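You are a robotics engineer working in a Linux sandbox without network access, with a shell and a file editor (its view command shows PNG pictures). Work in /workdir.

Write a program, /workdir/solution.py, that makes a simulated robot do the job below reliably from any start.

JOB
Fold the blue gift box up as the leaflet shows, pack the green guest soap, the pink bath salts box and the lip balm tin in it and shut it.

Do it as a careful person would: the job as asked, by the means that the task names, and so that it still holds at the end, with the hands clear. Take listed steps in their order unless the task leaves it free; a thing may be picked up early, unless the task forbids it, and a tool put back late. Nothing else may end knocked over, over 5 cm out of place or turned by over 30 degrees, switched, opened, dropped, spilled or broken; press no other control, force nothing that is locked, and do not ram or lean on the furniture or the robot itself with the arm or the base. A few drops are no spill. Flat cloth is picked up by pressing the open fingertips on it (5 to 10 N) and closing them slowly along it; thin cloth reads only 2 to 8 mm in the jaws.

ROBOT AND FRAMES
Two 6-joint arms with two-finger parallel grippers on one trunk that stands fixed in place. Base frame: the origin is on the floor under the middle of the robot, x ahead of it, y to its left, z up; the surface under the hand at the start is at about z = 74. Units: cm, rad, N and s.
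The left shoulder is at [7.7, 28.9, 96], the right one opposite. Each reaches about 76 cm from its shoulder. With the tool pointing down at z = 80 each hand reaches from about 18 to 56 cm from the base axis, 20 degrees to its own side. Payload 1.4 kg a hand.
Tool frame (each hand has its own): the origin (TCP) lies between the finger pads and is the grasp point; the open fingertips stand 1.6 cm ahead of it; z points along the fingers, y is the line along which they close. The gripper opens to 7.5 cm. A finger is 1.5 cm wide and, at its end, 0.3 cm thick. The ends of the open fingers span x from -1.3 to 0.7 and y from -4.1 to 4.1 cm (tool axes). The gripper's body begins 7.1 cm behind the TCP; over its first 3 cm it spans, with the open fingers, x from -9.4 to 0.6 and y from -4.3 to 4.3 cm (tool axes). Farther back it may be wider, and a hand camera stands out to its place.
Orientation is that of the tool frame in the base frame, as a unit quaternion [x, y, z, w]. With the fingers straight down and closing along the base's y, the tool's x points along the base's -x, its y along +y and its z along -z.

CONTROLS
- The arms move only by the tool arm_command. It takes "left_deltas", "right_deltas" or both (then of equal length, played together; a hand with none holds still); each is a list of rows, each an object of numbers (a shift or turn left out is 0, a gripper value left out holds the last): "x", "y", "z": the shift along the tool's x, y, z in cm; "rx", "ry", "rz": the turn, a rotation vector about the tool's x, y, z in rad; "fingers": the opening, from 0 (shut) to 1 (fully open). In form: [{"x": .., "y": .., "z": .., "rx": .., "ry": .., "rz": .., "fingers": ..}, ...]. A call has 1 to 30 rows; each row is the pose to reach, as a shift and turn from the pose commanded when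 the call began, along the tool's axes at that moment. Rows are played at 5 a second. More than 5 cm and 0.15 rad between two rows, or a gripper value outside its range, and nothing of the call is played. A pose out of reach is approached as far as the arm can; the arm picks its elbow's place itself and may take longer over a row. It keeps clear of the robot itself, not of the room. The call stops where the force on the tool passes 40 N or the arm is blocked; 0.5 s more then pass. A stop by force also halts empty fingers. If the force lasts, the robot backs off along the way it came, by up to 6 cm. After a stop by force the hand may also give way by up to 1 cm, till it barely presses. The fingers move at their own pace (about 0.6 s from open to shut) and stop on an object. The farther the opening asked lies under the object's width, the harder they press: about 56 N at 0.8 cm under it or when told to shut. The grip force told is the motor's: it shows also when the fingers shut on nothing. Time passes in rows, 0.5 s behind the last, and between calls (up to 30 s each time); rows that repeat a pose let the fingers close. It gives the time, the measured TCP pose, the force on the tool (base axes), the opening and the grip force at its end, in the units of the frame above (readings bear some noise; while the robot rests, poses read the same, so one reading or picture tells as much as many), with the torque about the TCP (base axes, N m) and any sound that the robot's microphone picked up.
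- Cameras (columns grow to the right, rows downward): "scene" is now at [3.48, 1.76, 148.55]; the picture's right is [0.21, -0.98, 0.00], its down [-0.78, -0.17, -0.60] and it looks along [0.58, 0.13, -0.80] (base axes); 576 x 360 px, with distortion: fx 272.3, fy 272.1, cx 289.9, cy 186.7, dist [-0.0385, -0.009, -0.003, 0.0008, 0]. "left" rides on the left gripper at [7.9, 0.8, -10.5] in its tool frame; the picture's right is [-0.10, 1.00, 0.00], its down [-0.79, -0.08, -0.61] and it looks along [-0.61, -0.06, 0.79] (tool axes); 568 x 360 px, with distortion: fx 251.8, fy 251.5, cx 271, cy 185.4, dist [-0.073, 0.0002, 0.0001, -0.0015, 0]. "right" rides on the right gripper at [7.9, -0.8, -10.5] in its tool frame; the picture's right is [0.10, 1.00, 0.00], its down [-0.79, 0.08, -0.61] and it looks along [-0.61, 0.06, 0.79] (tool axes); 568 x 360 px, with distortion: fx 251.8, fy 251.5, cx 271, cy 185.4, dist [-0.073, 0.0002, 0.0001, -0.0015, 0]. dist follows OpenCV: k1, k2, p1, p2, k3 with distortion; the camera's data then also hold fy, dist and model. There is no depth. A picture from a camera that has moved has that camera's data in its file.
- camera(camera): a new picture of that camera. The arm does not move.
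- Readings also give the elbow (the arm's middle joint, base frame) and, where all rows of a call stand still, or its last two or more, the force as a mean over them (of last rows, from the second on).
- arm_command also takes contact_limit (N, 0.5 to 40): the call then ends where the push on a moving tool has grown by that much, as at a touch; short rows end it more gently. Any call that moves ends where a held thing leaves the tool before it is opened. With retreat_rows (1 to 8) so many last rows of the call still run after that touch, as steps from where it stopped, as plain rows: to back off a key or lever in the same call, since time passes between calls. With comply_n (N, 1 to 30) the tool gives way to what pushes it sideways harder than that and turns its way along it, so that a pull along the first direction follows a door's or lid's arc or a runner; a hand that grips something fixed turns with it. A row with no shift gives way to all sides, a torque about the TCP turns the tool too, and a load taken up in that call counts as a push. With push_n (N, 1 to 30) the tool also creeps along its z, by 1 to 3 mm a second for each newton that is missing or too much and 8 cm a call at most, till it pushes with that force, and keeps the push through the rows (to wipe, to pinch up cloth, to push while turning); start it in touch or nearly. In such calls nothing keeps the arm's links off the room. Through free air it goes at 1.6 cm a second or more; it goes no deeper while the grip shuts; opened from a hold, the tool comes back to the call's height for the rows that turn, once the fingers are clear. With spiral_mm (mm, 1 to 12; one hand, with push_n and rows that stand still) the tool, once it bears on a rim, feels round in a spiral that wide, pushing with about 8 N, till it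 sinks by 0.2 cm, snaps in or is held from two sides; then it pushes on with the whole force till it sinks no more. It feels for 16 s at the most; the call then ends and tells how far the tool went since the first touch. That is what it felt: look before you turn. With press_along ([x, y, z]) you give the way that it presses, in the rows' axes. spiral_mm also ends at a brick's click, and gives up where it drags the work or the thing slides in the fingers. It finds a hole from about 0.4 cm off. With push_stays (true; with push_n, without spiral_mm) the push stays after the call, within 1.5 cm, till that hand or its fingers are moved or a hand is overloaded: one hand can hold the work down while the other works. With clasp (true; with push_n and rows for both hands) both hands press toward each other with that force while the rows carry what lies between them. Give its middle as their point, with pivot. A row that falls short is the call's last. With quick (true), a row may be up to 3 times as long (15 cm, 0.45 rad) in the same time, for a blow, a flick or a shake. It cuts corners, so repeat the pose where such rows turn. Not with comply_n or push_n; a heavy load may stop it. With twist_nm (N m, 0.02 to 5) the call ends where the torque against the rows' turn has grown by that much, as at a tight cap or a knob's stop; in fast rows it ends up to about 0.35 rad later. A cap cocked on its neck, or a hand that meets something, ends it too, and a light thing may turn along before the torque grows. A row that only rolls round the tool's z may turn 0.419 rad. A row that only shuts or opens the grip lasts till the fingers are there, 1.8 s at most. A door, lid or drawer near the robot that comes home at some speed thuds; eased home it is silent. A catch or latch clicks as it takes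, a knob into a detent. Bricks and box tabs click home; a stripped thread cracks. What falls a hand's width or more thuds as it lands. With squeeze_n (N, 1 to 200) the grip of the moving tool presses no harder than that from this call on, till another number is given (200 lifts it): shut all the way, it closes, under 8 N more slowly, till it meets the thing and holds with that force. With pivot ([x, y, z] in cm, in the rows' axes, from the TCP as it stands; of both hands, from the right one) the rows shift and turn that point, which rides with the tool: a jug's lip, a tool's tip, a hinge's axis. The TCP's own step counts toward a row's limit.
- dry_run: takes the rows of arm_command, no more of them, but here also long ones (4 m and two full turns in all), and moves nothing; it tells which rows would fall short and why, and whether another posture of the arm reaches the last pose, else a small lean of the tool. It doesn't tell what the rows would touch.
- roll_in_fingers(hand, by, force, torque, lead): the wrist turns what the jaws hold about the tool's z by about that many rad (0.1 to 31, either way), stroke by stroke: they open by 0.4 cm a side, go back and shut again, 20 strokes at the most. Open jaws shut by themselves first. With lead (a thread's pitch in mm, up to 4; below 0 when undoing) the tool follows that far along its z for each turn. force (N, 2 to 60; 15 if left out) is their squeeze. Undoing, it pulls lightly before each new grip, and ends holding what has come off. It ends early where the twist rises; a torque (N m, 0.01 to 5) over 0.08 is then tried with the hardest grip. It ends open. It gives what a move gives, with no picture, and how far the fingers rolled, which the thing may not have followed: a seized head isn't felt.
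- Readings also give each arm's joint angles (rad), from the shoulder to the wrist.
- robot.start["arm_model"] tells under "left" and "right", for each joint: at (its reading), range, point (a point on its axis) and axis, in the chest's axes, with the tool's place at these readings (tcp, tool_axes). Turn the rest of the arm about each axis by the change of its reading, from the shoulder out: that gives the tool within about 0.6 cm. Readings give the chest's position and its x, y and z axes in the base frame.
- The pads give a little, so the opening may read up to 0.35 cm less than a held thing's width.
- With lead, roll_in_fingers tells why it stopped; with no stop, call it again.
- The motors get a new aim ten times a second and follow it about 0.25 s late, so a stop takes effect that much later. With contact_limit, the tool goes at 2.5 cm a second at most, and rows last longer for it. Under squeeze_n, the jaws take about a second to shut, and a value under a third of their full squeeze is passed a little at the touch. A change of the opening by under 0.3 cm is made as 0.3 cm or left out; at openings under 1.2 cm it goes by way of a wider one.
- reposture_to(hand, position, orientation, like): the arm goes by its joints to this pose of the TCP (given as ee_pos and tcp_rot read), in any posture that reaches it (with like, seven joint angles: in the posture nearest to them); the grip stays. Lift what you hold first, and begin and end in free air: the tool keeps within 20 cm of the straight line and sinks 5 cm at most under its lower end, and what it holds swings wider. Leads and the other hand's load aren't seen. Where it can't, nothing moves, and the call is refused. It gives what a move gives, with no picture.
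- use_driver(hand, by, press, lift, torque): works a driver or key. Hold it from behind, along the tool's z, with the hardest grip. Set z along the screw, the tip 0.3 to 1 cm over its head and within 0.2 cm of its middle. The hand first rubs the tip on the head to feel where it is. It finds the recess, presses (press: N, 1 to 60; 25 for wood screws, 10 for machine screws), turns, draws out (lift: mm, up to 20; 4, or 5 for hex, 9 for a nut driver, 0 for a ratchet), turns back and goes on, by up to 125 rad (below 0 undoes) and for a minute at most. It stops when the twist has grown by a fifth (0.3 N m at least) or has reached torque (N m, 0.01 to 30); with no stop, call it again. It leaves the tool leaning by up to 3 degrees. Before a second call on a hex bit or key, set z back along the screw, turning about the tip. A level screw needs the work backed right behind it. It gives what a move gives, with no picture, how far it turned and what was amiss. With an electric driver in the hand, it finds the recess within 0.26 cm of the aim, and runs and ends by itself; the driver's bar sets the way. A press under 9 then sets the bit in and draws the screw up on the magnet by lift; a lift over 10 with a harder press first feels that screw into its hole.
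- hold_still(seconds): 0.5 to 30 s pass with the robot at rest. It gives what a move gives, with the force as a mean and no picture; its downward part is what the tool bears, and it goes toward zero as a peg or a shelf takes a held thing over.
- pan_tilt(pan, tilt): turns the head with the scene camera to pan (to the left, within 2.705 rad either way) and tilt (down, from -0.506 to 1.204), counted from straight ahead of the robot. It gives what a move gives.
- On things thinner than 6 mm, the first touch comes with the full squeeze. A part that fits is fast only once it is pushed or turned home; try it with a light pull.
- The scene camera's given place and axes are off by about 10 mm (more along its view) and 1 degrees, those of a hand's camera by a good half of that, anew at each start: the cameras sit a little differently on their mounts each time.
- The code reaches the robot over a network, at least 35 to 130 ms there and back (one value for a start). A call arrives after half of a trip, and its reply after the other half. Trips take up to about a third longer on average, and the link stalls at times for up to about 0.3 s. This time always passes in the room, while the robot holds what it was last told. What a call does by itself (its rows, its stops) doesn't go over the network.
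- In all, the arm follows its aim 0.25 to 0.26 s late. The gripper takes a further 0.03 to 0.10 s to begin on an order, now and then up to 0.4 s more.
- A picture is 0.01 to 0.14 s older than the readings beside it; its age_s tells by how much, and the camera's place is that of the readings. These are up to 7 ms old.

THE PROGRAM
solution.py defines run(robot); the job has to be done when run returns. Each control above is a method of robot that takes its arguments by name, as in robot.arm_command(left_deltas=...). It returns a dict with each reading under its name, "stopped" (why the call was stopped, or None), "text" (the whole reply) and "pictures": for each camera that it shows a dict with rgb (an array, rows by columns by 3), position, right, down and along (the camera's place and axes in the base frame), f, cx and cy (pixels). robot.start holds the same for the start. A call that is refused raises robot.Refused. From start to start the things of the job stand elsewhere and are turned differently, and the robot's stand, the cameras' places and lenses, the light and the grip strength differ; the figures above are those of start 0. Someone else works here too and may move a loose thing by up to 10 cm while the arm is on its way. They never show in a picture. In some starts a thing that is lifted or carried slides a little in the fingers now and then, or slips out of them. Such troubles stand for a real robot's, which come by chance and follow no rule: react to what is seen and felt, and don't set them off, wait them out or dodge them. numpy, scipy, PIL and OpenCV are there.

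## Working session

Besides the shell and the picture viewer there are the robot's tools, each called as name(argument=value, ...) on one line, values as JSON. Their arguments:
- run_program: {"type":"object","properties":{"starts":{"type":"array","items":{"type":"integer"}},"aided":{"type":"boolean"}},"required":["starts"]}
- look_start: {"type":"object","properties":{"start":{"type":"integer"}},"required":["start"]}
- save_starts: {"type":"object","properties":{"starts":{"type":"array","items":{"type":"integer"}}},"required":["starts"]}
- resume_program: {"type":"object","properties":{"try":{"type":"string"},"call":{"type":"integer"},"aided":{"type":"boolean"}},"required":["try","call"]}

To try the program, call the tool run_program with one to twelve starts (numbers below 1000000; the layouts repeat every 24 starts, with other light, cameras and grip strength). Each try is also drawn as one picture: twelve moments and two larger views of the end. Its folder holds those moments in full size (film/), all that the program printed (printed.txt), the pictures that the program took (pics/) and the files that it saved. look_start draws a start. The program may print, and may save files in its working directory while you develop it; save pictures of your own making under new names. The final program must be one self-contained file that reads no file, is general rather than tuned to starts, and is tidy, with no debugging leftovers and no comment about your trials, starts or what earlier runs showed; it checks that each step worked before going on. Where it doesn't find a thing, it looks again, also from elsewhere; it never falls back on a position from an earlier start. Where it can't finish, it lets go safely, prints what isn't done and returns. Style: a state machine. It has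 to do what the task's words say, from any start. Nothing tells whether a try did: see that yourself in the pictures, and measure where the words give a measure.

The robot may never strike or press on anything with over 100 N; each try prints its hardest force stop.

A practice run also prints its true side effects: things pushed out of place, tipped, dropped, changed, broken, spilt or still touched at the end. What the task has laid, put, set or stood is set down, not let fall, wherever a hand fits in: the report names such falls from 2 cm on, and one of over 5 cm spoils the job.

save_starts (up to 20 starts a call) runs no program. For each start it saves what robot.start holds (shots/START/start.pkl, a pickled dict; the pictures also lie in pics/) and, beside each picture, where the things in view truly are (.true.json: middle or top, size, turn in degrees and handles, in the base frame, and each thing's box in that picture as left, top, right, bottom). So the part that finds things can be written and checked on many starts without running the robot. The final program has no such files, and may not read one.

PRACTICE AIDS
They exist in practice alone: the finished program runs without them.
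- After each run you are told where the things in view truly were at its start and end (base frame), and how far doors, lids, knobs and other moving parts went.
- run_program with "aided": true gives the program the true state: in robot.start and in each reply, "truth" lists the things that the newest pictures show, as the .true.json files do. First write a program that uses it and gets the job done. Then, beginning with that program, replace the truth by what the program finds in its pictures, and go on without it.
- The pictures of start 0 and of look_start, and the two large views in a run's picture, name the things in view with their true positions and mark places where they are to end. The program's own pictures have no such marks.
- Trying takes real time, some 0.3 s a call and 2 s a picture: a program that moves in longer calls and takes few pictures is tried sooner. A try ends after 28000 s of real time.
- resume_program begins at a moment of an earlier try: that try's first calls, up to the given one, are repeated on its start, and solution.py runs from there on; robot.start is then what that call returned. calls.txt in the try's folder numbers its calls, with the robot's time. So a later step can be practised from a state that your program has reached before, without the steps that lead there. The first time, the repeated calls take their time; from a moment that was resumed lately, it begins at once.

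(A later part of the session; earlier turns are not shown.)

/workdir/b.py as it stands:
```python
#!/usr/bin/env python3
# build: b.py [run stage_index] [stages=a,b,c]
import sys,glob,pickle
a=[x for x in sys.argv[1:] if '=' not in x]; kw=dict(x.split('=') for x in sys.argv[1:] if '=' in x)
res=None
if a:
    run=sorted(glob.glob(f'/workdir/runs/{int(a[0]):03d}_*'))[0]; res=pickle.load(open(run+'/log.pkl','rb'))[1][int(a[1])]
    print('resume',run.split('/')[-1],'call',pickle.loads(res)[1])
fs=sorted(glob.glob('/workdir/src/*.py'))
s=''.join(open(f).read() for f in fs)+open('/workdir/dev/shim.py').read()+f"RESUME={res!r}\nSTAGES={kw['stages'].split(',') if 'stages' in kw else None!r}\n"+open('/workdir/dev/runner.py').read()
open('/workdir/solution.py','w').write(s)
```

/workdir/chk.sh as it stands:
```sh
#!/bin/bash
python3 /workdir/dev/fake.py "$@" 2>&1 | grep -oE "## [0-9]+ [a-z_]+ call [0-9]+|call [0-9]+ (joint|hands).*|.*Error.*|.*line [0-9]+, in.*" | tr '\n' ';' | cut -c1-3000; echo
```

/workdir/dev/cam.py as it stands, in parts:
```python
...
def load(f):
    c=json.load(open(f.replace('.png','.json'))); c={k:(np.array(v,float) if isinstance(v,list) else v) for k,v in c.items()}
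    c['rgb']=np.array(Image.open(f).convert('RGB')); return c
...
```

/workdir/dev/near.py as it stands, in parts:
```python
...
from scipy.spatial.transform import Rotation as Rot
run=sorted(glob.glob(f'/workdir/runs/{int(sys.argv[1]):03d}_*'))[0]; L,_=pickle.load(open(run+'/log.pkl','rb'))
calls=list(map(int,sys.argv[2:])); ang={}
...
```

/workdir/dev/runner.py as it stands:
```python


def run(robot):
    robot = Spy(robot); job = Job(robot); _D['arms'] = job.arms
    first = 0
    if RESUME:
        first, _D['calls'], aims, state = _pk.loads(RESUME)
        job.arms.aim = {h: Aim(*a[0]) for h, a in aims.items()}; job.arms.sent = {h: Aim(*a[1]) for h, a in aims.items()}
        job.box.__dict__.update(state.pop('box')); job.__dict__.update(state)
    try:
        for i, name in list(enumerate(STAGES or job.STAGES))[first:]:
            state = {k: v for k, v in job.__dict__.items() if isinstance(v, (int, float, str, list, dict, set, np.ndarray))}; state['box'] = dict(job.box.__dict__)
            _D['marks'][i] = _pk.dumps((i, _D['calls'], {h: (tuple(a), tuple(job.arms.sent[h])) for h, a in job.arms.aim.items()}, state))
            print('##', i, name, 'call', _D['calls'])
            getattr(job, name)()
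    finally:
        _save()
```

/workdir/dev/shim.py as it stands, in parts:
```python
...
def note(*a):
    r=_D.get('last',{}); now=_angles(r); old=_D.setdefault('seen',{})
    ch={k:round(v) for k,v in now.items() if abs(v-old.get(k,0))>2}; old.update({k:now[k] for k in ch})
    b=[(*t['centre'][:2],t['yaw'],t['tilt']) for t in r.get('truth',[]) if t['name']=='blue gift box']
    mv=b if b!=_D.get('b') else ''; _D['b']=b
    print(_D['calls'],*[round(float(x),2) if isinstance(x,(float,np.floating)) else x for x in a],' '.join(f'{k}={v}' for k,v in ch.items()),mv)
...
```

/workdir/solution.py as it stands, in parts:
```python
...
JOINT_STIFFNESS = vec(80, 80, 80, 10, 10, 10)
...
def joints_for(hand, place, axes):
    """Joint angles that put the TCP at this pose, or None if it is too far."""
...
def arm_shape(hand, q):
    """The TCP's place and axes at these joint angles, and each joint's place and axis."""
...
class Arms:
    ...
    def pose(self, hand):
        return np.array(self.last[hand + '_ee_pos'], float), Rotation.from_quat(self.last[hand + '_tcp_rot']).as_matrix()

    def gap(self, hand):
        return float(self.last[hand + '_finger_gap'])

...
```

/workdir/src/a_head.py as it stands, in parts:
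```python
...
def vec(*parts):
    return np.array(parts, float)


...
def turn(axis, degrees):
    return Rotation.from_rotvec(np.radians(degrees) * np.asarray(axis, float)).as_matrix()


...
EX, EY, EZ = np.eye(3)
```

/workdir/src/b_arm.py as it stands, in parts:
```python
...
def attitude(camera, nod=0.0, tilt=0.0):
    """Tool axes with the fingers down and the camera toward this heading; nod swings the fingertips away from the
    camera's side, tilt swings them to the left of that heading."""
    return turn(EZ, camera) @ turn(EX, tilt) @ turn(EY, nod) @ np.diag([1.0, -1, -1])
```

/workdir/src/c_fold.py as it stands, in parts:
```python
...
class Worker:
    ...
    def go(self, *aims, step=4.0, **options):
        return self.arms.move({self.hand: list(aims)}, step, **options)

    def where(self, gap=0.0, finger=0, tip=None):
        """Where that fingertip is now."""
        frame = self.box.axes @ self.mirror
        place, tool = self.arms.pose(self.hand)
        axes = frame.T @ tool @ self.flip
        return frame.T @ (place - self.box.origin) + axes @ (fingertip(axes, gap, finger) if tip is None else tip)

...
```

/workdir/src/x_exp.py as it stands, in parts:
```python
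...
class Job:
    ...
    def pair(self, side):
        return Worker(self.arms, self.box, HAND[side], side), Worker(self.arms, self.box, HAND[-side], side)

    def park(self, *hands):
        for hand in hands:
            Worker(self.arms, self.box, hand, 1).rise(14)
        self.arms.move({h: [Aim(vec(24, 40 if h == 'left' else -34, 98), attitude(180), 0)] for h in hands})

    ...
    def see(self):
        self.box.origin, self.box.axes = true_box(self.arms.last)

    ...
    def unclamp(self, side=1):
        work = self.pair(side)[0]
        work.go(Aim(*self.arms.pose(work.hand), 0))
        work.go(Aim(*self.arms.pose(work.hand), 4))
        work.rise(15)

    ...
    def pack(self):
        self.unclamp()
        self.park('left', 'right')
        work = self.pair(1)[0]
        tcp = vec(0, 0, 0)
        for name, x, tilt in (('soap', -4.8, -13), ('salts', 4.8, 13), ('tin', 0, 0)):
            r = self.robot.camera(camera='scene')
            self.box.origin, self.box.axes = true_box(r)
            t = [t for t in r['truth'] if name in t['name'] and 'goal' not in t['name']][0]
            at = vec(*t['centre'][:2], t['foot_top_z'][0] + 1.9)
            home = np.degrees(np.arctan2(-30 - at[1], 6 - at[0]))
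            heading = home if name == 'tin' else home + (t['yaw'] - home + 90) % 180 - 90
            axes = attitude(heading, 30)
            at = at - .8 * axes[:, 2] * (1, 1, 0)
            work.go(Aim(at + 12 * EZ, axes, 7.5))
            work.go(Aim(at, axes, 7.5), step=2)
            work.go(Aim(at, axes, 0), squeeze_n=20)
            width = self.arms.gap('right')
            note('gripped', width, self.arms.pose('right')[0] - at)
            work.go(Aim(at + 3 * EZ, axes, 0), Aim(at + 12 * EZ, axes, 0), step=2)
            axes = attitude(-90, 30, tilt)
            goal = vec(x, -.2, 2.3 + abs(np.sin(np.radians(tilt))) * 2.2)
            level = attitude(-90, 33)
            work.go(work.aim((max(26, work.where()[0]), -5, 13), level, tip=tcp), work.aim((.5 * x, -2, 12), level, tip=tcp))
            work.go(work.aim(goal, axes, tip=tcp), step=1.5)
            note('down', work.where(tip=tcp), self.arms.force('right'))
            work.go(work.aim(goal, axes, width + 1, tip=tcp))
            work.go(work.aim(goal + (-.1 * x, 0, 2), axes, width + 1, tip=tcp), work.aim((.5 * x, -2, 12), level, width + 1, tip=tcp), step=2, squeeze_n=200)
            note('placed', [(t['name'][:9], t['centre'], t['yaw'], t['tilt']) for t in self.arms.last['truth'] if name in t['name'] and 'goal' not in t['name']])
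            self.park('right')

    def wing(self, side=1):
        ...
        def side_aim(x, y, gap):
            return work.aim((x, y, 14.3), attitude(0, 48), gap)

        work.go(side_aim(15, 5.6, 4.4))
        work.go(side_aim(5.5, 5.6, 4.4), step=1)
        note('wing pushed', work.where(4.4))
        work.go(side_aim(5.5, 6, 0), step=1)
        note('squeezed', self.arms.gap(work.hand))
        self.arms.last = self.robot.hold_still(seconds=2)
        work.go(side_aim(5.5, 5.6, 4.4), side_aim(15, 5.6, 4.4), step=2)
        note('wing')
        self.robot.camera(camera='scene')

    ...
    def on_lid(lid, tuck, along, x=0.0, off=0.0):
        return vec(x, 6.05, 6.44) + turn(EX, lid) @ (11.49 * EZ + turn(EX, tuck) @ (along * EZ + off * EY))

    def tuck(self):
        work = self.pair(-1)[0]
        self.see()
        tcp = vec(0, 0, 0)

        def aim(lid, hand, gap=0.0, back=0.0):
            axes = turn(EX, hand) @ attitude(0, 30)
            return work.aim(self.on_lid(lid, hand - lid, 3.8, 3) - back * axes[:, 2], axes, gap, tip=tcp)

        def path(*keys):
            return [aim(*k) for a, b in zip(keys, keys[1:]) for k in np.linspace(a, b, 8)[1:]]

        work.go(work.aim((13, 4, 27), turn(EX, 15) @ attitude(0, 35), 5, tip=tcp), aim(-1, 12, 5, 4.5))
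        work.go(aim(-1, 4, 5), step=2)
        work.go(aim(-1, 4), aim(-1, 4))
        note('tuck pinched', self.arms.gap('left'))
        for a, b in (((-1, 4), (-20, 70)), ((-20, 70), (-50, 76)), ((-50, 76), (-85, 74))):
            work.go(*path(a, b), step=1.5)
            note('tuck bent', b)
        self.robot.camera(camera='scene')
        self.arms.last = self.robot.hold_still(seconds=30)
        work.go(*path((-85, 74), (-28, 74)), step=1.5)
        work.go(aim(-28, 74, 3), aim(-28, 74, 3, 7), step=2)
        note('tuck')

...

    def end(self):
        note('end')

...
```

resume_program(try="050_start9", call=264, aided=true)

```text
start 9: the program ran to its end; ended at 702 s after 30 calls; force stops 0; side effects: gift box front is still touched; gift box lid is still touched; picture: runs/054_start9/film.png
truly, at the start (base frame, cm): blue gift box middle [39.8, 12.2, 74.1], turned -88.0 degrees; green guest soap middle [39.4, -25.8, 75.4], turned 126.0 degrees; blue gift box inside top [40.2, 12.2, 74.3], turned -88.0 degrees; pink bath salts box middle [45.7, -21.2, 75.4], turned 126.0 degrees; lip balm tin middle [51.9, -16.6, 75.3], turned 126.0 degrees; blue gift box front wall middle [30.8, 11.8, 74.1], turned to 0.0 degrees (shut 90.0, open 0.0); blue gift box right inner wall middle [40.6, -7.7, 74.1], turned to 0.0 degrees (shut 90.0, open 0.0); wooden gift tray middle [45.7, -21.2, 74.5], turned 126.0 degrees; blue gift box right front ear middle [31.4, -0.3, 74.1], turned to -0.0 degrees (shut 90.0, open 0.0); blue gift box left front ear middle [30.4, 23.9, 74.1], turned to -0.0 degrees (shut 90.0, open 0.0); blue gift box right wall top middle [40.5, -4.3, 74.1], turned to 0.0 degrees (shut 90.0, open 0.0); blue gift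 box right outer wall middle [40.3, -0.8, 74.1], turned to -0.0 degrees (shut 90.0, open 0.0); blue gift box left outer wall middle [39.2, 25.2, 74.1], turned to -0.0 degrees (shut 90.0, open 0.0); blue gift box back wall middle [48.8, 12.6, 74.1], turned to -0.0 degrees (shut 90.0, open 0.0); blue gift box left wall top middle [39.1, 28.7, 74.1], turned to 0.0 degrees (shut 90.0, open 0.0); blue gift box right back ear middle [49.2, 0.5, 74.1], turned to 0.0 degrees (shut 90.0, open 0.0)
truly, at the end (base frame, cm): blue gift box middle [40.9, 12.5, 74.1], turned -95.0 degrees; green guest soap middle [41.4, 18.7, 75.3], turned 175.0 degrees; blue gift box inside top [41.3, 12.4, 74.3], turned -95.0 degrees; pink bath salts box middle [40.5, 7.8, 75.3], turned 175.0 degrees; lip balm tin middle [41.1, 13.1, 75.2], turned 106.0 degrees; blue gift box front wall middle [35.1, 13.0, 77.3], turned to 91.2 degrees (shut 90.0, open 0.0); blue gift box lid middle [44.5, 12.2, 85.8], turned to 21.5 degrees (shut 90.0, open 0.0); blue gift box tuck flap middle [39.5, 12.6, 91.0], turned to 67.1 degrees (shut 90.0, open 0.0); blue gift box left lid wing middle [43.0, 20.7, 84.9], turned to 97.5 degrees (shut 90.0, open 0.0); blue gift box right lid wing middle [41.6, 4.0, 84.9], turned to 96.5 degrees (shut 90.0, open 0.0); blue gift box right inner wall middle [40.1, 3.4, 77.4], turned to 90.3 degrees (shut 90.0, open 0.0); blue gift box right wall top middle [40.1, 3.0, 80.5], turned to 89.0 degrees (shut 90.0, open 0.0); blue gift box back wall middle [46.7, 12.0, 77.3], turned to 91.2 degrees (shut 90.0, open 0.0); blue gift box right outer wall middle [40.1, 2.7, 77.3], turned to 89.6 degrees (shut 90.0, open 0.0); blue gift box left inner wall middle [41.7, 21.6, 77.4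], turned to 95.4 degrees (shut 90.0, open 0.0); blue gift box left wall top middle [41.8, 22.0, 80.5], turned to 83.9 degrees (shut 90.0, open 0.0)
truly, parts that move: blue gift box front wall turns from 90 (shut) to 0 (open) degrees: 0 at the start, 0 to 91.2 on the way, 91.2 at the end; blue gift box right inner wall turns from 90 (shut) to 0 (open) degrees: 0 at the start, 0 to 90.9 on the way, 90.3 at the end; blue gift box right front ear turns from 90 (shut) to 0 (open) degrees: -0 at the start, -0 to -0 on the way, -0 at the end; blue gift box left front ear turns from 90 (shut) to 0 (open) degrees: -0 at the start, -0 to -0 on the way, -0 at the end; blue gift box right wall top turns from 90 (shut) to 0 (open) degrees: 0 at the start, 0 to 89 on the way, 89 at the end; blue gift box right outer wall turns from 90 (shut) to 0 (open) degrees: -0 at the start, -0 to 89.6 on the way, 89.6 at the end; blue gift box left outer wall turns from 90 (shut) to 0 (open) degrees: -0 at the start, -0 to 89.6 on the way, 89.6 at the end; blue gift box back wall turns from 90 (shut) to 0 (open) degrees: -0 at the start, -0 to 91.2 on the way, 91.2 at the end
## 14 tuck call 264
267 tuck pinched 0.22 tuck=6 front=90 Rin=90 Rtop=89 Rout=90 Lwing=98 Rwing=97 back=90 Lin=96 Ltop=83 [(39.0, 13.2, -92.0, 0)]
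268 tuck bent (-20, 70) tuck=86 lid=-10 back=86 
269 tuck bent (-50, 76) tuck=116 lid=-32 [(39.2, 13.1, -93.0, 0)]
270 tuck bent (-85, 74) lid=-27 front=84 [(43.3, 11.5, -99.0, 0)]
274 tuck front=88 tuck=69 back=90 lid=-9 [(43.0, 11.8, -97.0, 4)]
## 15 crease call 274
275   !! left hand out of reach, approached as fa row 13 (row 13: joint 4 at its end (1 is at the shoulder); short by 1.7 cm and 0.052 rad)
277 pushed lid=6 front=90 [(42.9, 11.8, -97.0, 6)]
283 stop lid=-4 Lout=90 [(42.8, 11.9, -97.0, 0)]
## 16 shut call 283
284 lid 30 [ 0.22  3.15 14.73] lid=17 [(42.5, 12.0, -97.0, 0)]
285 lid 55 [ 0.13  1.31 12.71] lid=34 
286 lid 70 [-0.03  1.85 11.68]  [(42.4, 12.0, -97.0, 0)]
287 lid 80 [-0.17  2.22 10.9 ]  
288 lid 90 [-0.24  2.68  9.94] lid=37 tuck=66 [(42.4, 12.0, -96.0, 0)]
290 pressed [0.04 3.48 8.63]  [(42.3, 12.0, -96.0, 0)]
292 eased lid=32 [(40.8, 12.5, -95.0, 2)]
293 off lid=22 [(40.9, 12.5, -95.0, 0)]
## 17 end call 294
294 end
```

```bash
cd /workdir && python3 - <<'E'
s=open('src/x_exp.py').read()
a=s.index("        for a, b in (((-1, 4), (-20, 70))"); b=s.index("    def end(self)")
s=s[:a]+'''        work.go(*path((-1, 4), (-12, 60), (-30, 76)), step=1.5)
        note('tuck bent')
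        self.arms.last = self.robot.hold_still(seconds=30)
        work.go(*path((-30, 76), (8, 74)), step=1.5)
        work.go(aim(8, 74, 3), aim(8, 74, 3, 7), step=2)
        note('tuck')
        self.unclamp(1)
        self.park('right')

    def crease(self):
        work = self.pair(-1)[0]
        self.see()
        work.go(work.aim((12, 3, 24), attitude(0, 45, 35)), work.aim((2, 8.5, 23), attitude(0, 42, 15)))

        def aim(lid, along, off=.15, down=0.0):
            return work.aim(self.on_lid(lid, 0, along, 0, off), attitude(0, 42, np.interp(lid, (0, 50), (3, 20))), force=-down * EZ)

        work.go(aim(0, -1.5, 2), step=2)
        for lid, along in ((10, -2), (25, -2.7), (40, -3.3), (52, -3.8)):
            work.go(aim(lid, along, down=1), step=1)
            note('lid', lid, work.where())
        work.go(aim(20, -3, 1), aim(15, 4, 1), step=2)
        note('lowered')

    def shut(self):
        work = self.pair(-1)[0]
        self.see()

        def at(y, z, lean, gap, down=0.0):
            return work.aim((0, y, z), attitude(0, 35, lean), gap, 1, force=-down * EZ)

        def aim(lid, tuck, slack=0.0, up=0.0, down=1.0):
            front = self.on_lid(lid, tuck, 4, 0, .15)
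            lean = max(-10, lid + tuck / 2 - 90)
            normal = turn(EX, lid) @ EY
            gap = (self.on_lid(lid, 0, 0, 0, .15) - front) @ normal / (turn(EX, lean) @ EY @ normal)
            return at(front[1], front[2] + up, lean, min(7.5, gap + slack), down)

        work.go(aim(22, 69, 2.5, 4, 0))
        for a in ((22, 72, 2.5), (35, 80, .5), (46, 80), (54, 82), (56, 95), (58, 106), (60, 117), (64, 117), (68, 115)):
            work.go(aim(*a), step=.7)
            note('shut', a, work.where(self.arms.gap('left'), 1) - self.on_lid(*a[:2], 4, 0, .15), self.arms.gap('left'))
        self.robot.camera(camera='scene')
        for a in ((-4.5, 7, 20, 4.6, 1), (-5.2, 7.2, 8, 4.8, 2), (-6.8, 7, 0, 5, 3), (-7.5, 6.6, 0, 5, 10)):
            work.go(at(*a), step=.5)
            note('hand over', work.where(a[3], -1))
        self.arms.last = self.robot.hold_still(seconds=3)
        work.go(at(-7.5, 6.6, 0, 5), at(-7.5, 8, 0, 5), step=.5)
        note('eased')
        work.go(at(-8, 15, 10, 7), step=.7)
        note('off')
        self.robot.camera(camera='scene')

'''+s[b:]
open('src/x_exp.py','w').write(s)
E
./b.py && ./chk.sh 39 13.2 look,wing,wing_left,tuck,crease,shut | grep -o '## 3.*'; ./b.py 50 14
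```

```text
## 3 tuck call 43;call 49 joint 0.11 left [ 0.48  0.04  2.94 -1.16  1.51 -1.44];call 50 joint -0.08 left [ 0.45 -0.56  3.14 -0.76  1.48 -1.45];## 4 crease call 55;call 56 joint 0.0 left [ 0.33 -0.64  3.05 -0.53  1.34 -1.44];## 5 shut call 62;
resume 050_start9 call 264
```

```bash
cd /workdir && sed -i 's/path((-30, 76), (8, 74))/path((-30, 76), (3, 70))/; s/work.go(aim(8, 74, 3), aim(8, 74, 3, 7), step=2)/work.go(aim(3, 70, 3), aim(3, 70, 3, 5), work.aim((12, 0, 25), turn(EX, 45) @ attitude(0, 40), 3), step=2)/' src/x_exp.py && ./b.py && ./chk.sh 39 13.2 look,wing,wing_left,tuck,crease,shut | grep -o '## 3.*'; ./b.py 50 14
```

```text
## 3 tuck call 43;call 50 joint 0.06 left [ 0.42 -0.4   2.99 -0.71  1.45 -1.43];## 4 crease call 55;## 5 shut call 62;
resume 050_start9 call 264
```

resume_program(try="050_start9", call=264, aided=true)

```text
start 9: the program ran to its end; ended at 714 s after 38 calls; force stops 0; side effects: none; picture: runs/055_start9/film.png
truly, at the start (base frame, cm): blue gift box middle [39.8, 12.2, 74.1], turned -88.0 degrees; green guest soap middle [39.4, -25.8, 75.4], turned 126.0 degrees; blue gift box inside top [40.2, 12.2, 74.3], turned -88.0 degrees; pink bath salts box middle [45.7, -21.2, 75.4], turned 126.0 degrees; lip balm tin middle [51.9, -16.6, 75.3], turned 126.0 degrees; blue gift box front wall middle [30.8, 11.8, 74.1], turned to 0.0 degrees (shut 90.0, open 0.0); blue gift box right inner wall middle [40.6, -7.7, 74.1], turned to 0.0 degrees (shut 90.0, open 0.0); wooden gift tray middle [45.7, -21.2, 74.5], turned 126.0 degrees; blue gift box right front ear middle [31.4, -0.3, 74.1], turned to -0.0 degrees (shut 90.0, open 0.0); blue gift box left front ear middle [30.4, 23.9, 74.1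], turned to -0.0 degrees (shut 90.0, open 0.0); blue gift box right wall top middle [40.5, -4.3, 74.1], turned to 0.0 degrees (shut 90.0, open 0.0); blue gift box right outer wall middle [40.3, -0.8, 74.1], turned to -0.0 degrees (shut 90.0, open 0.0); blue gift box left outer wall middle [39.2, 25.2, 74.1], turned to -0.0 degrees (shut 90.0, open 0.0); blue gift box back wall middle [48.8, 12.6, 74.1], turned to -0.0 degrees (shut 90.0, open 0.0); blue gift box left wall top middle [39.1, 28.7, 74.1], turned to 0.0 degrees (shut 90.0, open 0.0); blue gift box right back ear middle [49.2, 0.5, 74.1], turned to 0.0 degrees (shut 90.0, open 0.0)
truly, at the end (base frame, cm): blue gift box middle [40.5, 13.0, 74.1], turned -93.0 degrees; green guest soap middle [40.4, 19.3, 75.3], turned 177.0 degrees; blue gift box inside top [40.9, 13.0, 74.3], turned -93.0 degrees; pink bath salts box middle [39.8, 8.3, 75.3], turned 177.0 degrees; lip balm tin middle [40.3, 13.8, 75.2], turned 108.0 degrees; blue gift box tuck flap middle [35.0, 13.3, 87.2], turned to 58.5 degrees (shut 90.0, open 0.0); blue gift box lid middle [41.9, 12.9, 84.2], turned to 47.5 degrees (shut 90.0, open 0.0); blue gift box left lid wing middle [40.8, 21.4, 82.5], turned to 97.5 degrees (shut 90.0, open 0.0); blue gift box right lid wing middle [39.9, 4.6, 82.5], turned to 96.5 degrees (shut 90.0, open 0.0); blue gift box front wall middle [34.6, 13.3, 77.3], turned to 89.7 degrees (shut 90.0, open 0.0); blue gift box left wall top middle [41.0, 22.5, 80.5], turned to 84.0 degrees (shut 90.0, open 0.0); blue gift box right wall top middle [39.9, 3.5, 80.5], turned to 89.3 degrees (shut 90.0, open 0.0); blue gift box left inner wall middle [41.0, 22.1, 77.4], turned to 95.3 degrees (shut 90.0, open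 0.0); blue gift box right inner wall middle [40.0, 3.9, 77.4], turned to 90.1 degrees (shut 90.0, open 0.0); blue gift box left outer wall middle [41.0, 22.8, 77.3], turned to 89.6 degrees (shut 90.0, open 0.0); blue gift box right outer wall middle [39.9, 3.2, 77.3], turned to 89.6 degrees (shut 90.0, open 0.0)
truly, parts that move: blue gift box front wall turns from 90 (shut) to 0 (open) degrees: 0 at the start, 0 to 91.2 on the way, 89.7 at the end; blue gift box right inner wall turns from 90 (shut) to 0 (open) degrees: 0 at the start, 0 to 90.4 on the way, 90.1 at the end; blue gift box right front ear turns from 90 (shut) to 0 (open) degrees: -0 at the start, -0 to -0 on the way, -0 at the end; blue gift box left front ear turns from 90 (shut) to 0 (open) degrees: -0 at the start, -0 to -0 on the way, -0 at the end; blue gift box right wall top turns from 90 (shut) to 0 (open) degrees: 0 at the start, 0 to 89.3 on the way, 89.3 at the end; blue gift box right outer wall turns from 90 (shut) to 0 (open) degrees: -0 at the start, -0 to 89.6 on the way, 89.6 at the end; blue gift box left outer wall turns from 90 (shut) to 0 (open) degrees: -0 at the start, -0 to 89.6 on the way, 89.6 at the end; blue gift box back wall turns from 90 (shut) to 0 (open) degrees: -0 at the start, -0 to 91.2 on the way, 91.2 at the end
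## 14 tuck call 264
267 tuck pinched 0.22 tuck=6 front=90 Rin=90 Rtop=89 Rout=90 Lwing=98 Rwing=97 back=90 Lin=96 Ltop=83 [(38.9, 13.2, -92.0, 0)]
268 tuck bent tuck=100 lid=-17 back=84 [(39.0, 13.2, -92.0, 0)]
271 tuck back=91 lid=-4 tuck=59 [(39.0, 13.2, -93.0, 0)]
## 15 crease call 276
279 lid 10 [ 0.09  5.31 15.95] lid=6 Lout=90 [(38.9, 13.2, -92.0, 0)]
280 lid 25 [ 0.03  3.96 15.56] lid=14 
281 lid 40 [-0.18  2.2  14.18] lid=27 
282 lid 52 [-0.24  0.66 12.07] lid=41 
283 lowered lid=18 
## 16 shut call 283
285 shut (22, 72, 2.5) [-0.05 -0.47  0.05] 7.02 tuck=77 
286 shut (35, 80, 0.5) [-0.08 -0.29  0.1 ] 6.16 tuck=84 lid=33 [(39.0, 13.2, -92.0, 0)]
287 shut (46, 80) [-0.05  0.07  0.53] 6.16 lid=40 
288 shut (54, 82) [-0.11 -0.21  0.35] 6.16 lid=50 
289 shut (56, 95) [-0.1  -0.67 -0.09] 5.58 tuck=89 lid=56 
290 shut (58, 106) [-0.06 -0.74 -0.3 ] 5.08 lid=61 [(39.6, 13.2, -92.0, 0)]
291 shut (60, 117) [-0.11 -0.63 -0.16] 4.36 lid=64 [(40.4, 13.2, -92.0, 0)]
292 shut (64, 117) [-0.13 -0.5  -0.14] 4.32 tuck=86 lid=67 [(40.6, 13.1, -92.0, 0)]
293 shut (68, 115) [-0.07 -0.69 -0.4 ] 4.64 tuck=81 lid=71 
295 hand over [-0.12 -0.34  8.48] tuck=65 lid=74 [(41.7, 13.1, -91.0, 0)]
296 hand over [-0.11 -0.24  8.18] tuck=59 lid=77 
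297 hand over [-0.29 -0.32  8.16]  
298 hand over [-0.16 -0.3   7.98]  
300 eased  [(40.7, 13.0, -93.0, 0)]
301 off lid=48 [(40.5, 13.0, -93.0, 0)]
## 17 end call 302
302 end
```

```bash
cd /workdir && python3 - <<'E'
s=open('src/x_exp.py').read()
a=s.index("    def shut(self)"); b=s.index("    def end(self)")
s=s[:a]+'''    def shut(self):
        work, help_ = self.pair(-1)[0], self.pair(1)[0]
        self.see()
        stop = attitude(0, 42, -18)
        help_.go(help_.aim((17, 10, 12), stop), help_.aim((1.5, 10, 4), stop))
        help_.go(help_.aim((1.5, 8.5, .8), stop), help_.aim((1.5, 6.5, .8), stop), step=1)
        help_.go(help_.aim((1.5, 6.5, .1), stop, force=-15 * EZ), step=1)
        note('stop', help_.where())

        def at(y, z, lean, gap, down=0.0, push=0.0):
            return work.aim((0, y, z), attitude(0, 40, lean), gap, 1, force=(0, push, -down))

        def aim(lid, tuck, slack=0.0, push=0.0, up=0.0, down=1.0):
            front = self.on_lid(lid, tuck, 4, 0, .15)
            lean = np.clip(lid + tuck / 2 - 90, -10, 25)
            normal = turn(EX, lid) @ EY
            gap = (self.on_lid(lid, 0, 0, 0, .15) - front) @ normal / (turn(EX, lean) @ EY @ normal)
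            return at(front[1], front[2] + up, lean, min(7.5, gap + slack), down, push)

        work.go(aim(22, 62, 2.5, 0, 4, 0))
        for a in ((22, 68, 2.5), (35, 75, .5), (46, 78), (52, 85, 0, 1), (54, 98, .7, 2.5), (56, 110, 1.5, 4), (58, 117, 2, 5), (63, 117, 1.5, 5), (68, 117, 1, 5)):
            work.go(aim(*a), step=.7)
            note('shut', a, work.where(self.arms.gap('left'), 1) - self.on_lid(*a[:2], 4, 0, .15), self.arms.gap('left'))
        self.robot.camera(camera='scene')
        for a in ((-4.5, 7, 15, 4.8, 1, 3), (-5.2, 7.2, 8, 4.8, 2, 1), (-6.8, 7, 0, 5, 3), (-7.5, 6.6, 0, 5, 10)):
            work.go(at(*a), step=.5)
            note('hand over', work.where(a[3], -1))
        self.arms.last = self.robot.hold_still(seconds=3)
        work.go(at(-7.5, 6.6, 0, 5), at(-7.5, 8, 0, 5), step=.5)
        note('eased')
        work.go(at(-8, 15, 10, 7), step=.7)
        note('off')
        self.robot.camera(camera='scene')

'''+s[b:]
open('src/x_exp.py','w').write(s)
E
./b.py && ./chk.sh 39 13.2 look,wing,wing_left,tuck,crease,shut | grep -o '## 5.*'; ./b.py 55 16
```

```text
## 5 shut call 62;call 63 joint -9.0 right None;call 64 joint -9.0 right None;call 65 joint -0.06 right [ 0.64  1.47  0.39  1.    0.84 -0.7 ];call 67 hands 2.3 tip1 body;call 68 hands 2.4 tip1 body;call 73 hands 1.8 tip1 body;call 74 hands 1.5 tip1 body;call 75 hands 1.8 tip1 body;call 77 hands 2.3 tip1 body;
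resume 055_start9 call 283
```

```bash
cd /workdir && python3 - <<'E'
s=open('src/x_exp.py').read()
s=s.replace('''        work, help_ = self.pair(-1)[0], self.pair(1)[0]
        self.see()
        stop = attitude(0, 42, -18)
        help_.go(help_.aim((17, 10, 12), stop), help_.aim((1.5, 10, 4), stop))''','''        work, help_ = self.pair(1)[0], self.pair(-1)[0]
        self.see()
        stop = attitude(0, 42, -18)
        help_.go(help_.aim((2, 10, 14), stop), help_.aim((2, 10, 4), stop))''').replace("(1.5, 8.5, .8)","(2, 8.5, .8)").replace("(1.5, 6.5, ","(2, 6.5, ").replace("work.go(aim(22, 62, 2.5, 0, 4, 0))","work.go(work.aim((16, -2, 23), attitude(0, 40)), aim(22, 62, 2.5, 0, 4, 0))").replace("return work.aim((0, y, z), attitude(0, 40, lean)","return work.aim((.5, y, z), attitude(0, 45, lean)")
open('src/x_exp.py','w').write(s)
E
./b.py && ./chk.sh 39 13.2 look,wing,wing_left,tuck,crease,shut | grep -o '## 5.*'; ./b.py 55 16
```

```text
## 5 shut call 62;call 63 joint -0.08 left [ 0.13  1.05  0.67  1.61  0.81 -1.4 ];
resume 055_start9 call 283
```

```bash
cd /workdir && sed -i 's/help_.go(help_.aim((2, 10, 14), stop), help_.aim((2, 10, 4), stop))/help_.go(help_.aim((2, 11, 14), attitude(0, 42, 0)), help_.aim((2, 10, 4), stop))/' src/x_exp.py && ./b.py && ./chk.sh 39 13.2 look,wing,wing_left,tuck,crease,shut | grep -o '## 5.*'; ./b.py 55 16
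```

```text
## 5 shut call 62;
resume 055_start9 call 283
```

resume_program(try="055_start9", call=283, aided=true)

```text
start 9: the program ran to its end; ended at 729 s after 22 calls; force stops 0; side effects: none; picture: runs/056_start9/film.png
truly, at the start (base frame, cm): blue gift box middle [39.8, 12.2, 74.1], turned -88.0 degrees; green guest soap middle [39.4, -25.8, 75.4], turned 126.0 degrees; blue gift box inside top [40.2, 12.2, 74.3], turned -88.0 degrees; pink bath salts box middle [45.7, -21.2, 75.4], turned 126.0 degrees; lip balm tin middle [51.9, -16.6, 75.3], turned 126.0 degrees; blue gift box front wall middle [30.8, 11.8, 74.1], turned to 0.0 degrees (shut 90.0, open 0.0); blue gift box right inner wall middle [40.6, -7.7, 74.1], turned to 0.0 degrees (shut 90.0, open 0.0); wooden gift tray middle [45.7, -21.2, 74.5], turned 126.0 degrees; blue gift box right front ear middle [31.4, -0.3, 74.1], turned to -0.0 degrees (shut 90.0, open 0.0); blue gift box left front ear middle [30.4, 23.9, 74.1], turned to -0.0 degrees (shut 90.0, open 0.0); blue gift box right wall top middle [40.5, -4.3, 74.1], turned to 0.0 degrees (shut 90.0, open 0.0); blue gift box right outer wall middle [40.3, -0.8, 74.1], turned to -0.0 degrees (shut 90.0, open 0.0); blue gift box left outer wall middle [39.2, 25.2, 74.1], turned to -0.0 degrees (shut 90.0, open 0.0); blue gift box back wall middle [48.8, 12.6, 74.1], turned to -0.0 degrees (shut 90.0, open 0.0); blue gift box left wall top middle [39.1, 28.7, 74.1], turned to 0.0 degrees (shut 90.0, open 0.0); blue gift box right back ear middle [49.2, 0.5, 74.1], turned to 0.0 degrees (shut 90.0, open 0.0)
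truly, at the end (base frame, cm): blue gift box middle [39.4, 13.4, 74.1], turned -87.0 degrees; pink bath salts box middle [39.4, 8.7, 75.3], turned -178.0 degrees; lip balm tin middle [39.4, 14.0, 75.2], turned 113.0 degrees; blue gift box lid middle [39.6, 13.4, 81.6], turned to 76.9 degrees (shut 90.0, open 0.0); blue gift box left lid wing middle [38.6, 21.6, 79.4], turned to 100.1 degrees (shut 90.0, open 0.0); blue gift box left outer wall middle [38.9, 23.2, 77.3], turned to 89.6 degrees (shut 90.0, open 0.0); blue gift box tuck flap middle [33.9, 13.1, 80.0], turned to 100.0 degrees (shut 90.0, open 0.0); blue gift box left wall top middle [39.0, 22.9, 80.5], turned to 83.9 degrees (shut 90.0, open 0.0); blue gift box front wall middle [33.5, 13.1, 77.3], turned to 89.3 degrees (shut 90.0, open 0.0); blue gift box right inner wall middle [39.9, 4.2, 77.4], turned to 90.1 degrees (shut 90.0, open 0.0); blue gift box right wall top middle [39.9, 3.9, 80.5], turned to 89.3 degrees (shut 90.0, open 0.0); wooden gift tray middle [45.7, -21.2, 74.5], turned 126.0 degrees; gift box leaflet middle [89.4, 5.1, 87.3], turned -93.0 degrees
truly, parts that move: blue gift box front wall turns from 90 (shut) to 0 (open) degrees: 0 at the start, 0 to 91.2 on the way, 89.3 at the end; blue gift box right inner wall turns from 90 (shut) to 0 (open) degrees: 0 at the start, 0 to 90.4 on the way, 90.1 at the end; blue gift box right front ear turns from 90 (shut) to 0 (open) degrees: -0 at the start, -0 to -0 on the way, -0 at the end; blue gift box left front ear turns from 90 (shut) to 0 (open) degrees: -0 at the start, -0 to -0 on the way, -0 at the end; blue gift box right wall top turns from 90 (shut) to 0 (open) degrees: 0 at the start, 0 to 89.3 on the way, 89.3 at the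 end; blue gift box right outer wall turns from 90 (shut) to 0 (open) degrees: -0 at the start, -0 to 89.6 on the way, 89.6 at the end; blue gift box left outer wall turns from 90 (shut) to 0 (open) degrees: -0 at the start, -0 to 89.6 on the way, 89.6 at the end; blue gift box back wall turns from 90 (shut) to 0 (open) degrees: -0 at the start, -0 to 91.2 on the way, 91.2 at the end
## 16 shut call 283
286 stop [2.4  6.78 0.2 ] back=91 Lin=96 Lout=90 lid=18 Ltop=84 Lwing=98 front=90 Rin=90 Rout=90 Rtop=89 Rwing=97 [(38.4, 13.2, -90.0, 0)]
288 shut (22, 68, 2.5) [ 0.54  3.25 -1.08] 0.0 tuck=72 lid=23 
289 shut (35, 75, 0.5) [ 0.26  2.8  -0.39] 0.0 tuck=75 lid=34 
290 shut (46, 78) [0.23 3.08 0.08] 0.0 tuck=82 lid=41 
291 shut (52, 85, 0, 1) [0.36 3.37 0.78] 0.0 tuck=88 lid=46 
292 shut (54, 98, 0.7, 2.5) [0.28 3.73 1.53] 0.0 tuck=99 [(38.8, 13.3, -90.0, 0)]
293 shut (56, 110, 1.5, 4) [0.25 4.08 2.26] 0.0 tuck=115 
294 shut (58, 117, 2, 5) [0.28 3.79 2.5 ] 0.0  
295 shut (63, 117, 1.5, 5) [0.48 3.73 1.97] 0.0 lid=56 [(39.2, 13.2, -88.0, 0)]
296 shut (68, 117, 1, 5) [0.56 3.8  2.  ] 0.0 lid=60 [(39.4, 13.1, -87.0, 0)]
298 hand over [0.67 1.34 9.42]  [(39.5, 13.1, -87.0, 0)]
299   STOP stopped in row 5 (right hand): the held thing left the tool; the commanded pose is now the measured one
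299 hand over [0.24 0.53 9.3 ] tuck=105 lid=64 [(39.5, 13.4, -87.0, 0)]
300 hand over [ 0.27 -0.38  7.79] tuck=100 lid=77 [(39.4, 13.4, -87.0, 0)]
301 hand over [ 0.27 -0.23  7.44]  
303 eased Lwing=100 
304 off  
## 17 end call 305
305 end
```

```bash
cd /workdir && python3 - <<'E'
s=open('src/x_exp.py').read()
s=s.replace("(('soap', -4.8, -13), ('salts', 4.8, 13), ('tin', 0, 0))","(('tin', .8, 0), ('soap', -3.8, -14), ('salts', 5, 14))")
s=s.replace("            axes = attitude(heading, 30)\n","            nod = 20 if name == 'tin' else 30\n            axes = attitude(heading, nod)\n")
s=s.replace("axes = attitude(-90, 30, tilt)","axes = attitude(-90, nod, tilt)").replace("goal = vec(x, -.2, 2.3","goal = vec(x, -2.3 if name == 'tin' else .3, 2.3").replace("level = attitude(-90, 33)","level = attitude(-90, nod + 3)")
s=s.replace("        self.arms.last = self.robot.hold_still(seconds=2)\n","")
s=s.replace("self.arms.gap('left'), 1) - self.on_lid(*a[:2], 4, 0, .15), self.arms.gap('left'))","self.arms.gap('right'), 1) - self.on_lid(*a[:2], 4, 0, .15))")
s=s.replace("            work.go(at(*a), step=.5)\n","            work.go(at(*a), step=.5) or work.go(at(*a), step=.5)\n")
open('src/x_exp.py','w').write(s)
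E
./b.py 48 11
```

```text
resume 048_start9 call 187
```

resume_program(try="048_start9", call=187, aided=true)

```text
start 9: the program ran to its end; ended at 724 s after 116 calls; force stops 0; side effects: gift box flap is still touched; picture: runs/057_start9/film.png
truly, at the start (base frame, cm): blue gift box middle [39.8, 12.2, 74.1], turned -88.0 degrees; green guest soap middle [39.4, -25.8, 75.4], turned 126.0 degrees; blue gift box inside top [40.2, 12.2, 74.3], turned -88.0 degrees; pink bath salts box middle [45.7, -21.2, 75.4], turned 126.0 degrees; lip balm tin middle [51.9, -16.6, 75.3], turned 126.0 degrees; blue gift box front wall middle [30.8, 11.8, 74.1], turned to 0.0 degrees (shut 90.0, open 0.0); blue gift box right inner wall middle [40.6, -7.7, 74.1], turned to 0.0 degrees (shut 90.0, open 0.0); wooden gift tray middle [45.7, -21.2, 74.5], turned 126.0 degrees; blue gift box right front ear middle [31.4, -0.3, 74.1], turned to -0.0 degrees (shut 90.0, open 0.0); blue gift box left front ear middle [30.4, 23.9, 74.1], turned to -0.0 degrees (shut 90.0, open 0.0); blue gift box right wall top middle [40.5, -4.3, 74.1], turned to 0.0 degrees (shut 90.0, open 0.0); blue gift box right outer wall middle [40.3, -0.8, 74.1], turned to -0.0 degrees (shut 90.0, open 0.0); blue gift box left outer wall middle [39.2, 25.2, 74.1], turned to -0.0 degrees (shut 90.0, open 0.0); blue gift box back wall middle [48.8, 12.6, 74.1], turned to -0.0 degrees (shut 90.0, open 0.0); blue gift box left wall top middle [39.1, 28.7, 74.1], turned to 0.0 degrees (shut 90.0, open 0.0); blue gift box right back ear middle [49.2, 0.5, 74.1], turned to 0.0 degrees (shut 90.0, open 0.0)
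truly, at the end (base frame, cm): blue gift box middle [32.8, 14.7, 74.1], turned -93.0 degrees; green guest soap middle [33.5, 19.5, 75.3], turned 178.0 degrees; blue gift box inside top [33.2, 14.7, 74.3], turned -93.0 degrees; pink bath salts box middle [33.3, 9.8, 75.3], turned 171.0 degrees; lip balm tin middle [30.9, 14.6, 75.2], turned 109.0 degrees; blue gift box tuck flap middle [32.7, 14.7, 92.0], turned to 63.4 degrees (shut 90.0, open 0.0); blue gift box lid middle [37.1, 14.4, 86.0], turned to 16.0 degrees (shut 90.0, open 0.0); blue gift box back wall middle [38.7, 14.4, 77.3], turned to 90.1 degrees (shut 90.0, open 0.0); blue gift box right lid wing middle [34.3, 5.8, 85.4], turned to 87.8 degrees (shut 90.0, open 0.0); blue gift box left lid wing middle [35.3, 23.3, 85.4], turned to 89.9 degrees (shut 90.0, open 0.0); blue gift box right wall top middle [32.2, 5.2, 80.5], turned to 89.4 degrees (shut 90.0, open 0.0); blue gift box right inner wall middle [32.2, 5.6, 77.4], turned to 89.9 degrees (shut 90.0, open 0.0); blue gift box front wall middle [26.9, 15.1, 77.3], turned to 89.7 degrees (shut 90.0, open 0.0); blue gift box left inner wall middle [33.3, 23.8, 77.4], turned to 95.2 degrees (shut 90.0, open 0.0); blue gift box left wall top middle [33.4, 24.2, 80.5], turned to 84.1 degrees (shut 90.0, open 0.0); blue gift box right outer wall middle [32.2, 4.9, 77.3], turned to 89.6 degrees (shut 90.0, open 0.0)
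truly, parts that move: blue gift box front wall turns from 90 (shut) to 0 (open) degrees: 0 at the start, 0 to 91.2 on the way, 89.7 at the end; blue gift box right inner wall turns from 90 (shut) to 0 (open) degrees: 0 at the start, 0 to 92 on the way, 89.9 at the end; blue gift box right front ear turns from 90 (shut) to 0 (open) degrees: -0 at the start, -0 to 89.9 on the way, 89.5 at the end; blue gift box left front ear turns from 90 (shut) to 0 (open) degrees: -0 at the start, -0 to 89.5 on the way, 89.5 at the end; blue gift box right wall top turns from 90 (shut) to 0 (open) degrees: 0 at the start, 0 to 89.4 on the way, 89.4 at the end; blue gift box right outer wall turns from 90 (shut) to 0 (open) degrees: -0 at the start, -0 to 90.4 on the way, 89.6 at the end; blue gift box left outer wall turns from 90 (shut) to 0 (open) degrees: -0 at the start, -0 to 89.6 on the way, 89.6 at the end; blue gift box back wall turns from 90 (shut) to 0 (open) degrees: -0 at the start, -0 to 91.2 on the way, 90.1 at the end
Rout=90 Rin=91 Rtop=88 Rfe=90 Ltop=82 Lfe=90 back=89 Lout=90 [(39.3, 13.6, -90.0, 0)]
200 down [ 0.86 -2.3   2.19] [-0.9 -0.4  2.3] front=89 Lin=97 
202 placed [('lip balm ', [37.2, 13.4, 75.2], 111.0, 0)]  
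208 gripped 4.54 [-0.2   0.06 -0.05]  
211 down [-3.77  0.37  2.77] [-0.9 -1.4  1.2]  
213 placed [('green gue', [39.7, 18.4, 75.3], -179.0, 0)]  
219 gripped 4.03 [-0.27 -0.11 -0.25]  
222 down [4.83 0.5  4.29] [-0.1  0.4  4. ]  
224 placed [('pink bath', [39.8, 8.7, 75.3], 174.0, 0)]  
## 12 wing call 226
230 clamped 0.25  [(39.3, 13.5, -90.0, 0)]
233 wing pinched 0.22  
234 twisted [-0.67 -4.17 -0.5 ] Rwing=110 tuck=-4 [(39.2, 13.5, -91.0, 2)]
237 wing let go Rwing=61 tuck=-1 [(39.2, 13.5, -91.0, 1)]
239 wing pushed [ 6.23  5.35 13.75] Rwing=140 lid=-2 [(39.2, 13.5, -90.0, 0)]
240 squeezed 0.68 Rwing=172 lid=1 tuck=1 [(39.2, 13.5, -91.0, 0)]
241 wing Rwing=88 
## 13 wing_left call 242
250 clamped 0.25  [(38.8, 13.4, -93.0, 0)]
253 wing pinched 0.22  
254 twisted [-1.75 -4.49 -0.67] Lwing=111 [(38.8, 13.4, -93.0, 1)]
257 wing let go Lwing=62 [(38.8, 13.4, -93.0, 0)]
259 wing pushed [ 5.99  5.56 14.06] Lwing=138 lid=-2 
260 squeezed 0.61 Lwing=172 lid=2 [(38.9, 13.3, -93.0, 0)]
261 wing Lwing=90 
## 14 tuck call 262
265 tuck pinched 0.22 tuck=6 lid=0 
266 tuck bent tuck=100 lid=-17 back=84 [(38.9, 13.3, -94.0, 0)]
269 tuck back=91 lid=-4 tuck=59 
## 15 crease call 274
277 lid 10 [ 0.16  5.39 16.03] lid=6 
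278 lid 25 [ 0.1   4.07 15.72] lid=13 
279 lid 40 [-0.22  2.09 13.9 ] lid=29 
280 lid 52 [-0.21  0.78 12.13] lid=41 
281 lowered lid=18 
## 16 shut call 281
284 stop [2.33 6.87 0.24]  [(38.5, 13.3, -92.0, 0)]
286 shut (22, 68, 2.5) [ 0.78 -0.3  -0.15] tuck=74 
287 shut (35, 75, 0.5) [ 0.37 -0.28  0.1 ] lid=33 
288 shut (46, 78) [0.15 0.09 0.69] tuck=81 lid=39 
289 shut (52, 85, 0, 1) [0.17 0.24 0.72] tuck=88 lid=44 
290 shut (54, 98, 0.7, 2.5) [0.22 0.73 0.84] tuck=99 [(38.8, 13.3, -92.0, 0)]
291 shut (56, 110, 1.5, 4) [0.16 1.27 1.04] tuck=115 
292 shut (58, 117, 2, 5) [0.12 1.82 1.52] tuck=126 lid=42 
293 shut (63, 117, 1.5, 5) [0.09 2.14 1.41] tuck=130 
294 shut (68, 117, 1, 5) [0.47 2.61 1.36] lid=31 tuck=88 [(38.7, 13.3, -91.0, 0)]
296 hand over [ 0.47  3.38 11.2 ] lid=24 tuck=90 
297 hand over [ 0.38  3.4  11.31] lid=20 [(38.6, 13.3, -91.0, 0)]
298 hand over [ 0.38  3.58 11.51] lid=17 
299 hand over [ 0.44  3.3  11.11] lid=19 
301 eased lid=12 [(37.1, 15.1, -94.0, 4)]
302 off tuck=63 lid=16 [(32.8, 14.7, -93.0, 0)]
## 17 end call 303
303 end
```

```bash
cd /workdir && cat > dev/ff.py <<'E'
"""ff.py run a b hand : force at the fingertip from joint deflection (box axes), and the angles"""
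import sys,glob,pickle; sys.path.insert(0,'/workdir')
from solution import *
run=sorted(glob.glob(f'/workdir/runs/{int(sys.argv[1]):03d}_*'))[0]; a,b=int(sys.argv[2]),int(sys.argv[3]); h=sys.argv[4]
for n,name,aims,r in pickle.load(open(run+'/log.pkl','rb'))[0]:
    if not a<=n<=b: continue
    p,R=np.array(r[h+'_ee_pos']),Rotation.from_quat(r[h+'_tcp_rot']).as_matrix()
    q=joints_for(h,p,R); qc=joints_for(h,*aims[h][:2]); _,_,P,S=arm_shape(h,q)
    T={t['name'].replace('blue gift box ',''):t for t in r['truth']}; B=T.get('blue gift box'); A=turn(EZ,B['yaw']); o=vec(*B['centre'][:2],74)
    g=r[h+'_finger_gap']; tip=p+1.6*R[:,2]; J=np.cross(S,(tip-P)/100)
    F=np.linalg.lstsq(J/JOINT_STIFFNESS[:,None],qc-q,rcond=None)[0]
    print(n,'F',A.T@F,'tips',*(A.T@(tip+s*g/2*R[:,1]-o) for s in(1,-1)),{k:T[k]['now'] for k in('lid','tuck flap') if k in T})
E
python3 dev/ff.py 57 276 281 left;  python3 dev/ff.py 57 285 294 right; python3 dev/ff.py 56 288 304 right
```

```text
276 F [ 0.01 -0.17 -0.05] tips [ 0.25  7.94 16.73] [ 0.25  7.94 16.73] {'lid': -3.6, 'tuck flap': 58.9}
277 F [ 0.24 -1.02 -1.03] tips [ 0.21  5.35 16.36] [ 0.21  5.35 16.36] {'lid': 5.7, 'tuck flap': 58.8}
278 F [ 1.37 -0.51 -3.93] tips [ 0.27  3.98 16.04] [ 0.27  3.98 16.04] {'lid': 13.3, 'tuck flap': 58.7}
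279 F [ 0.64 -0.42 -3.18] tips [ 0.59  1.98 14.22] [ 0.59  1.98 14.22] {'lid': 29.0, 'tuck flap': 58.0}
280 F [ 1.21  0.69 -3.52] tips [ 0.58  0.65 12.44] [ 0.58  0.65 12.44] {'lid': 40.8, 'tuck flap': 57.8}
281 F [ 0.29  0.17 -0.42] tips [ 0.36  2.84 22.08] [ 0.36  2.84 22.08] {'lid': 18.2, 'tuck flap': 57.8}
285 F [ 0.62 -0.41  0.12] tips [ 0.35 -2.09 21.83] [ 0.6   4.6  20.64] {'lid': 18.0, 'tuck flap': 57.8}
286 F [-0.77  0.5  -1.03] tips [ 0.32 -2.11 17.43] [ 0.56  4.86 16.13] {'lid': 18.9, 'tuck flap': 74.3}
287 F [ 1.08  0.17 -0.98] tips [-0.16 -4.17 15.08] [ 0.02  1.96 13.98] {'lid': 33.3, 'tuck flap': 75.2}
288 F [-0.2   0.47 -2.42] tips [-0.4  -5.09 13.36] [-0.24  1.14 12.84] {'lid': 39.4, 'tuck flap': 80.6}
289 F [-0.98  1.67 -2.7 ] tips [-0.39 -5.22 11.77] [-0.18  0.98 12.3 ] {'lid': 44.3, 'tuck flap': 88.5}
290 F [-0.69  2.66 -2.7 ] tips [-0.29 -4.51 10.92] [-0.01  1.53 12.46] {'lid': 45.3, 'tuck flap': 99.0}
291 F [-0.53  3.   -2.27] tips [-0.31 -3.35 10.4 ] [ 0.08  2.35 12.89] {'lid': 44.6, 'tuck flap': 114.9}
292 F [-0.55  3.71 -2.65] tips [-0.32 -2.42 10.41] [ 0.17  3.32 13.53] {'lid': 42.1, 'tuck flap': 126.1}
293 F [ 1.13  1.98 -1.19] tips [-0.34 -2.24  9.39] [ 0.17  3.21 12.42] {'lid': 41.8, 'tuck flap': 129.9}
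294 F [-0.33  1.52 -1.64] tips [ 0.01 -1.76  8.43] [ 0.65  3.57 11.51] {'lid': 30.8, 'tuck flap': 87.8}
288 F [0.73 0.09 0.02] tips [ 0.09 -1.93 17.14] [ 0.35  5.04 15.87] {'lid': 22.7, 'tuck flap': 72.2}
289 F [ 0.99  0.09 -0.96] tips [-0.23 -4.   15.12] [-0.05  2.02 14.06] {'lid': 34.2, 'tuck flap': 74.6}
290 F [ 0.16  0.52 -1.71] tips [-0.3  -5.2  13.04] [-0.12  1.21 12.46] {'lid': 41.1, 'tuck flap': 81.6}
291 F [-1.08  1.53 -2.46] tips [-0.21 -5.09 11.57] [ 0.05  1.11 12.07] {'lid': 46.5, 'tuck flap': 88.2}
292 F [-0.83  2.62 -2.53] tips [-0.18 -4.52 10.86] [ 0.13  1.52 12.37] {'lid': 47.2, 'tuck flap': 99.1}
293 F [-0.65  3.28 -2.26] tips [-0.2  -3.39 10.38] [ 0.17  2.31 12.85] {'lid': 46.3, 'tuck flap': 115.4}
294 F [-0.72  5.45 -2.82] tips [-0.16 -3.39  9.9 ] [ 0.19  2.49 12.86] {'lid': 48.2, 'tuck flap': 115.7}
295 F [ 0.25  4.11 -1.29] tips [-0.2  -3.85  8.54] [ 0.33  1.72 11.35] {'lid': 55.5, 'tuck flap': 115.7}
296 F [ 0.03  4.1  -1.55] tips [-0.31 -4.04  7.65] [ 0.33  1.51 10.48] {'lid': 59.9, 'tuck flap': 115.6}Traceback (most recent call last):
  File "/workdir/dev/ff.py", line 7, in <module>
    p,R=np.array(r[h+'_ee_pos']),Rotation.from_quat(r[h+'_tcp_rot']).as_matrix()
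                 ~^^^^^^^^^^^^^
KeyError: 'right_ee_pos'
```

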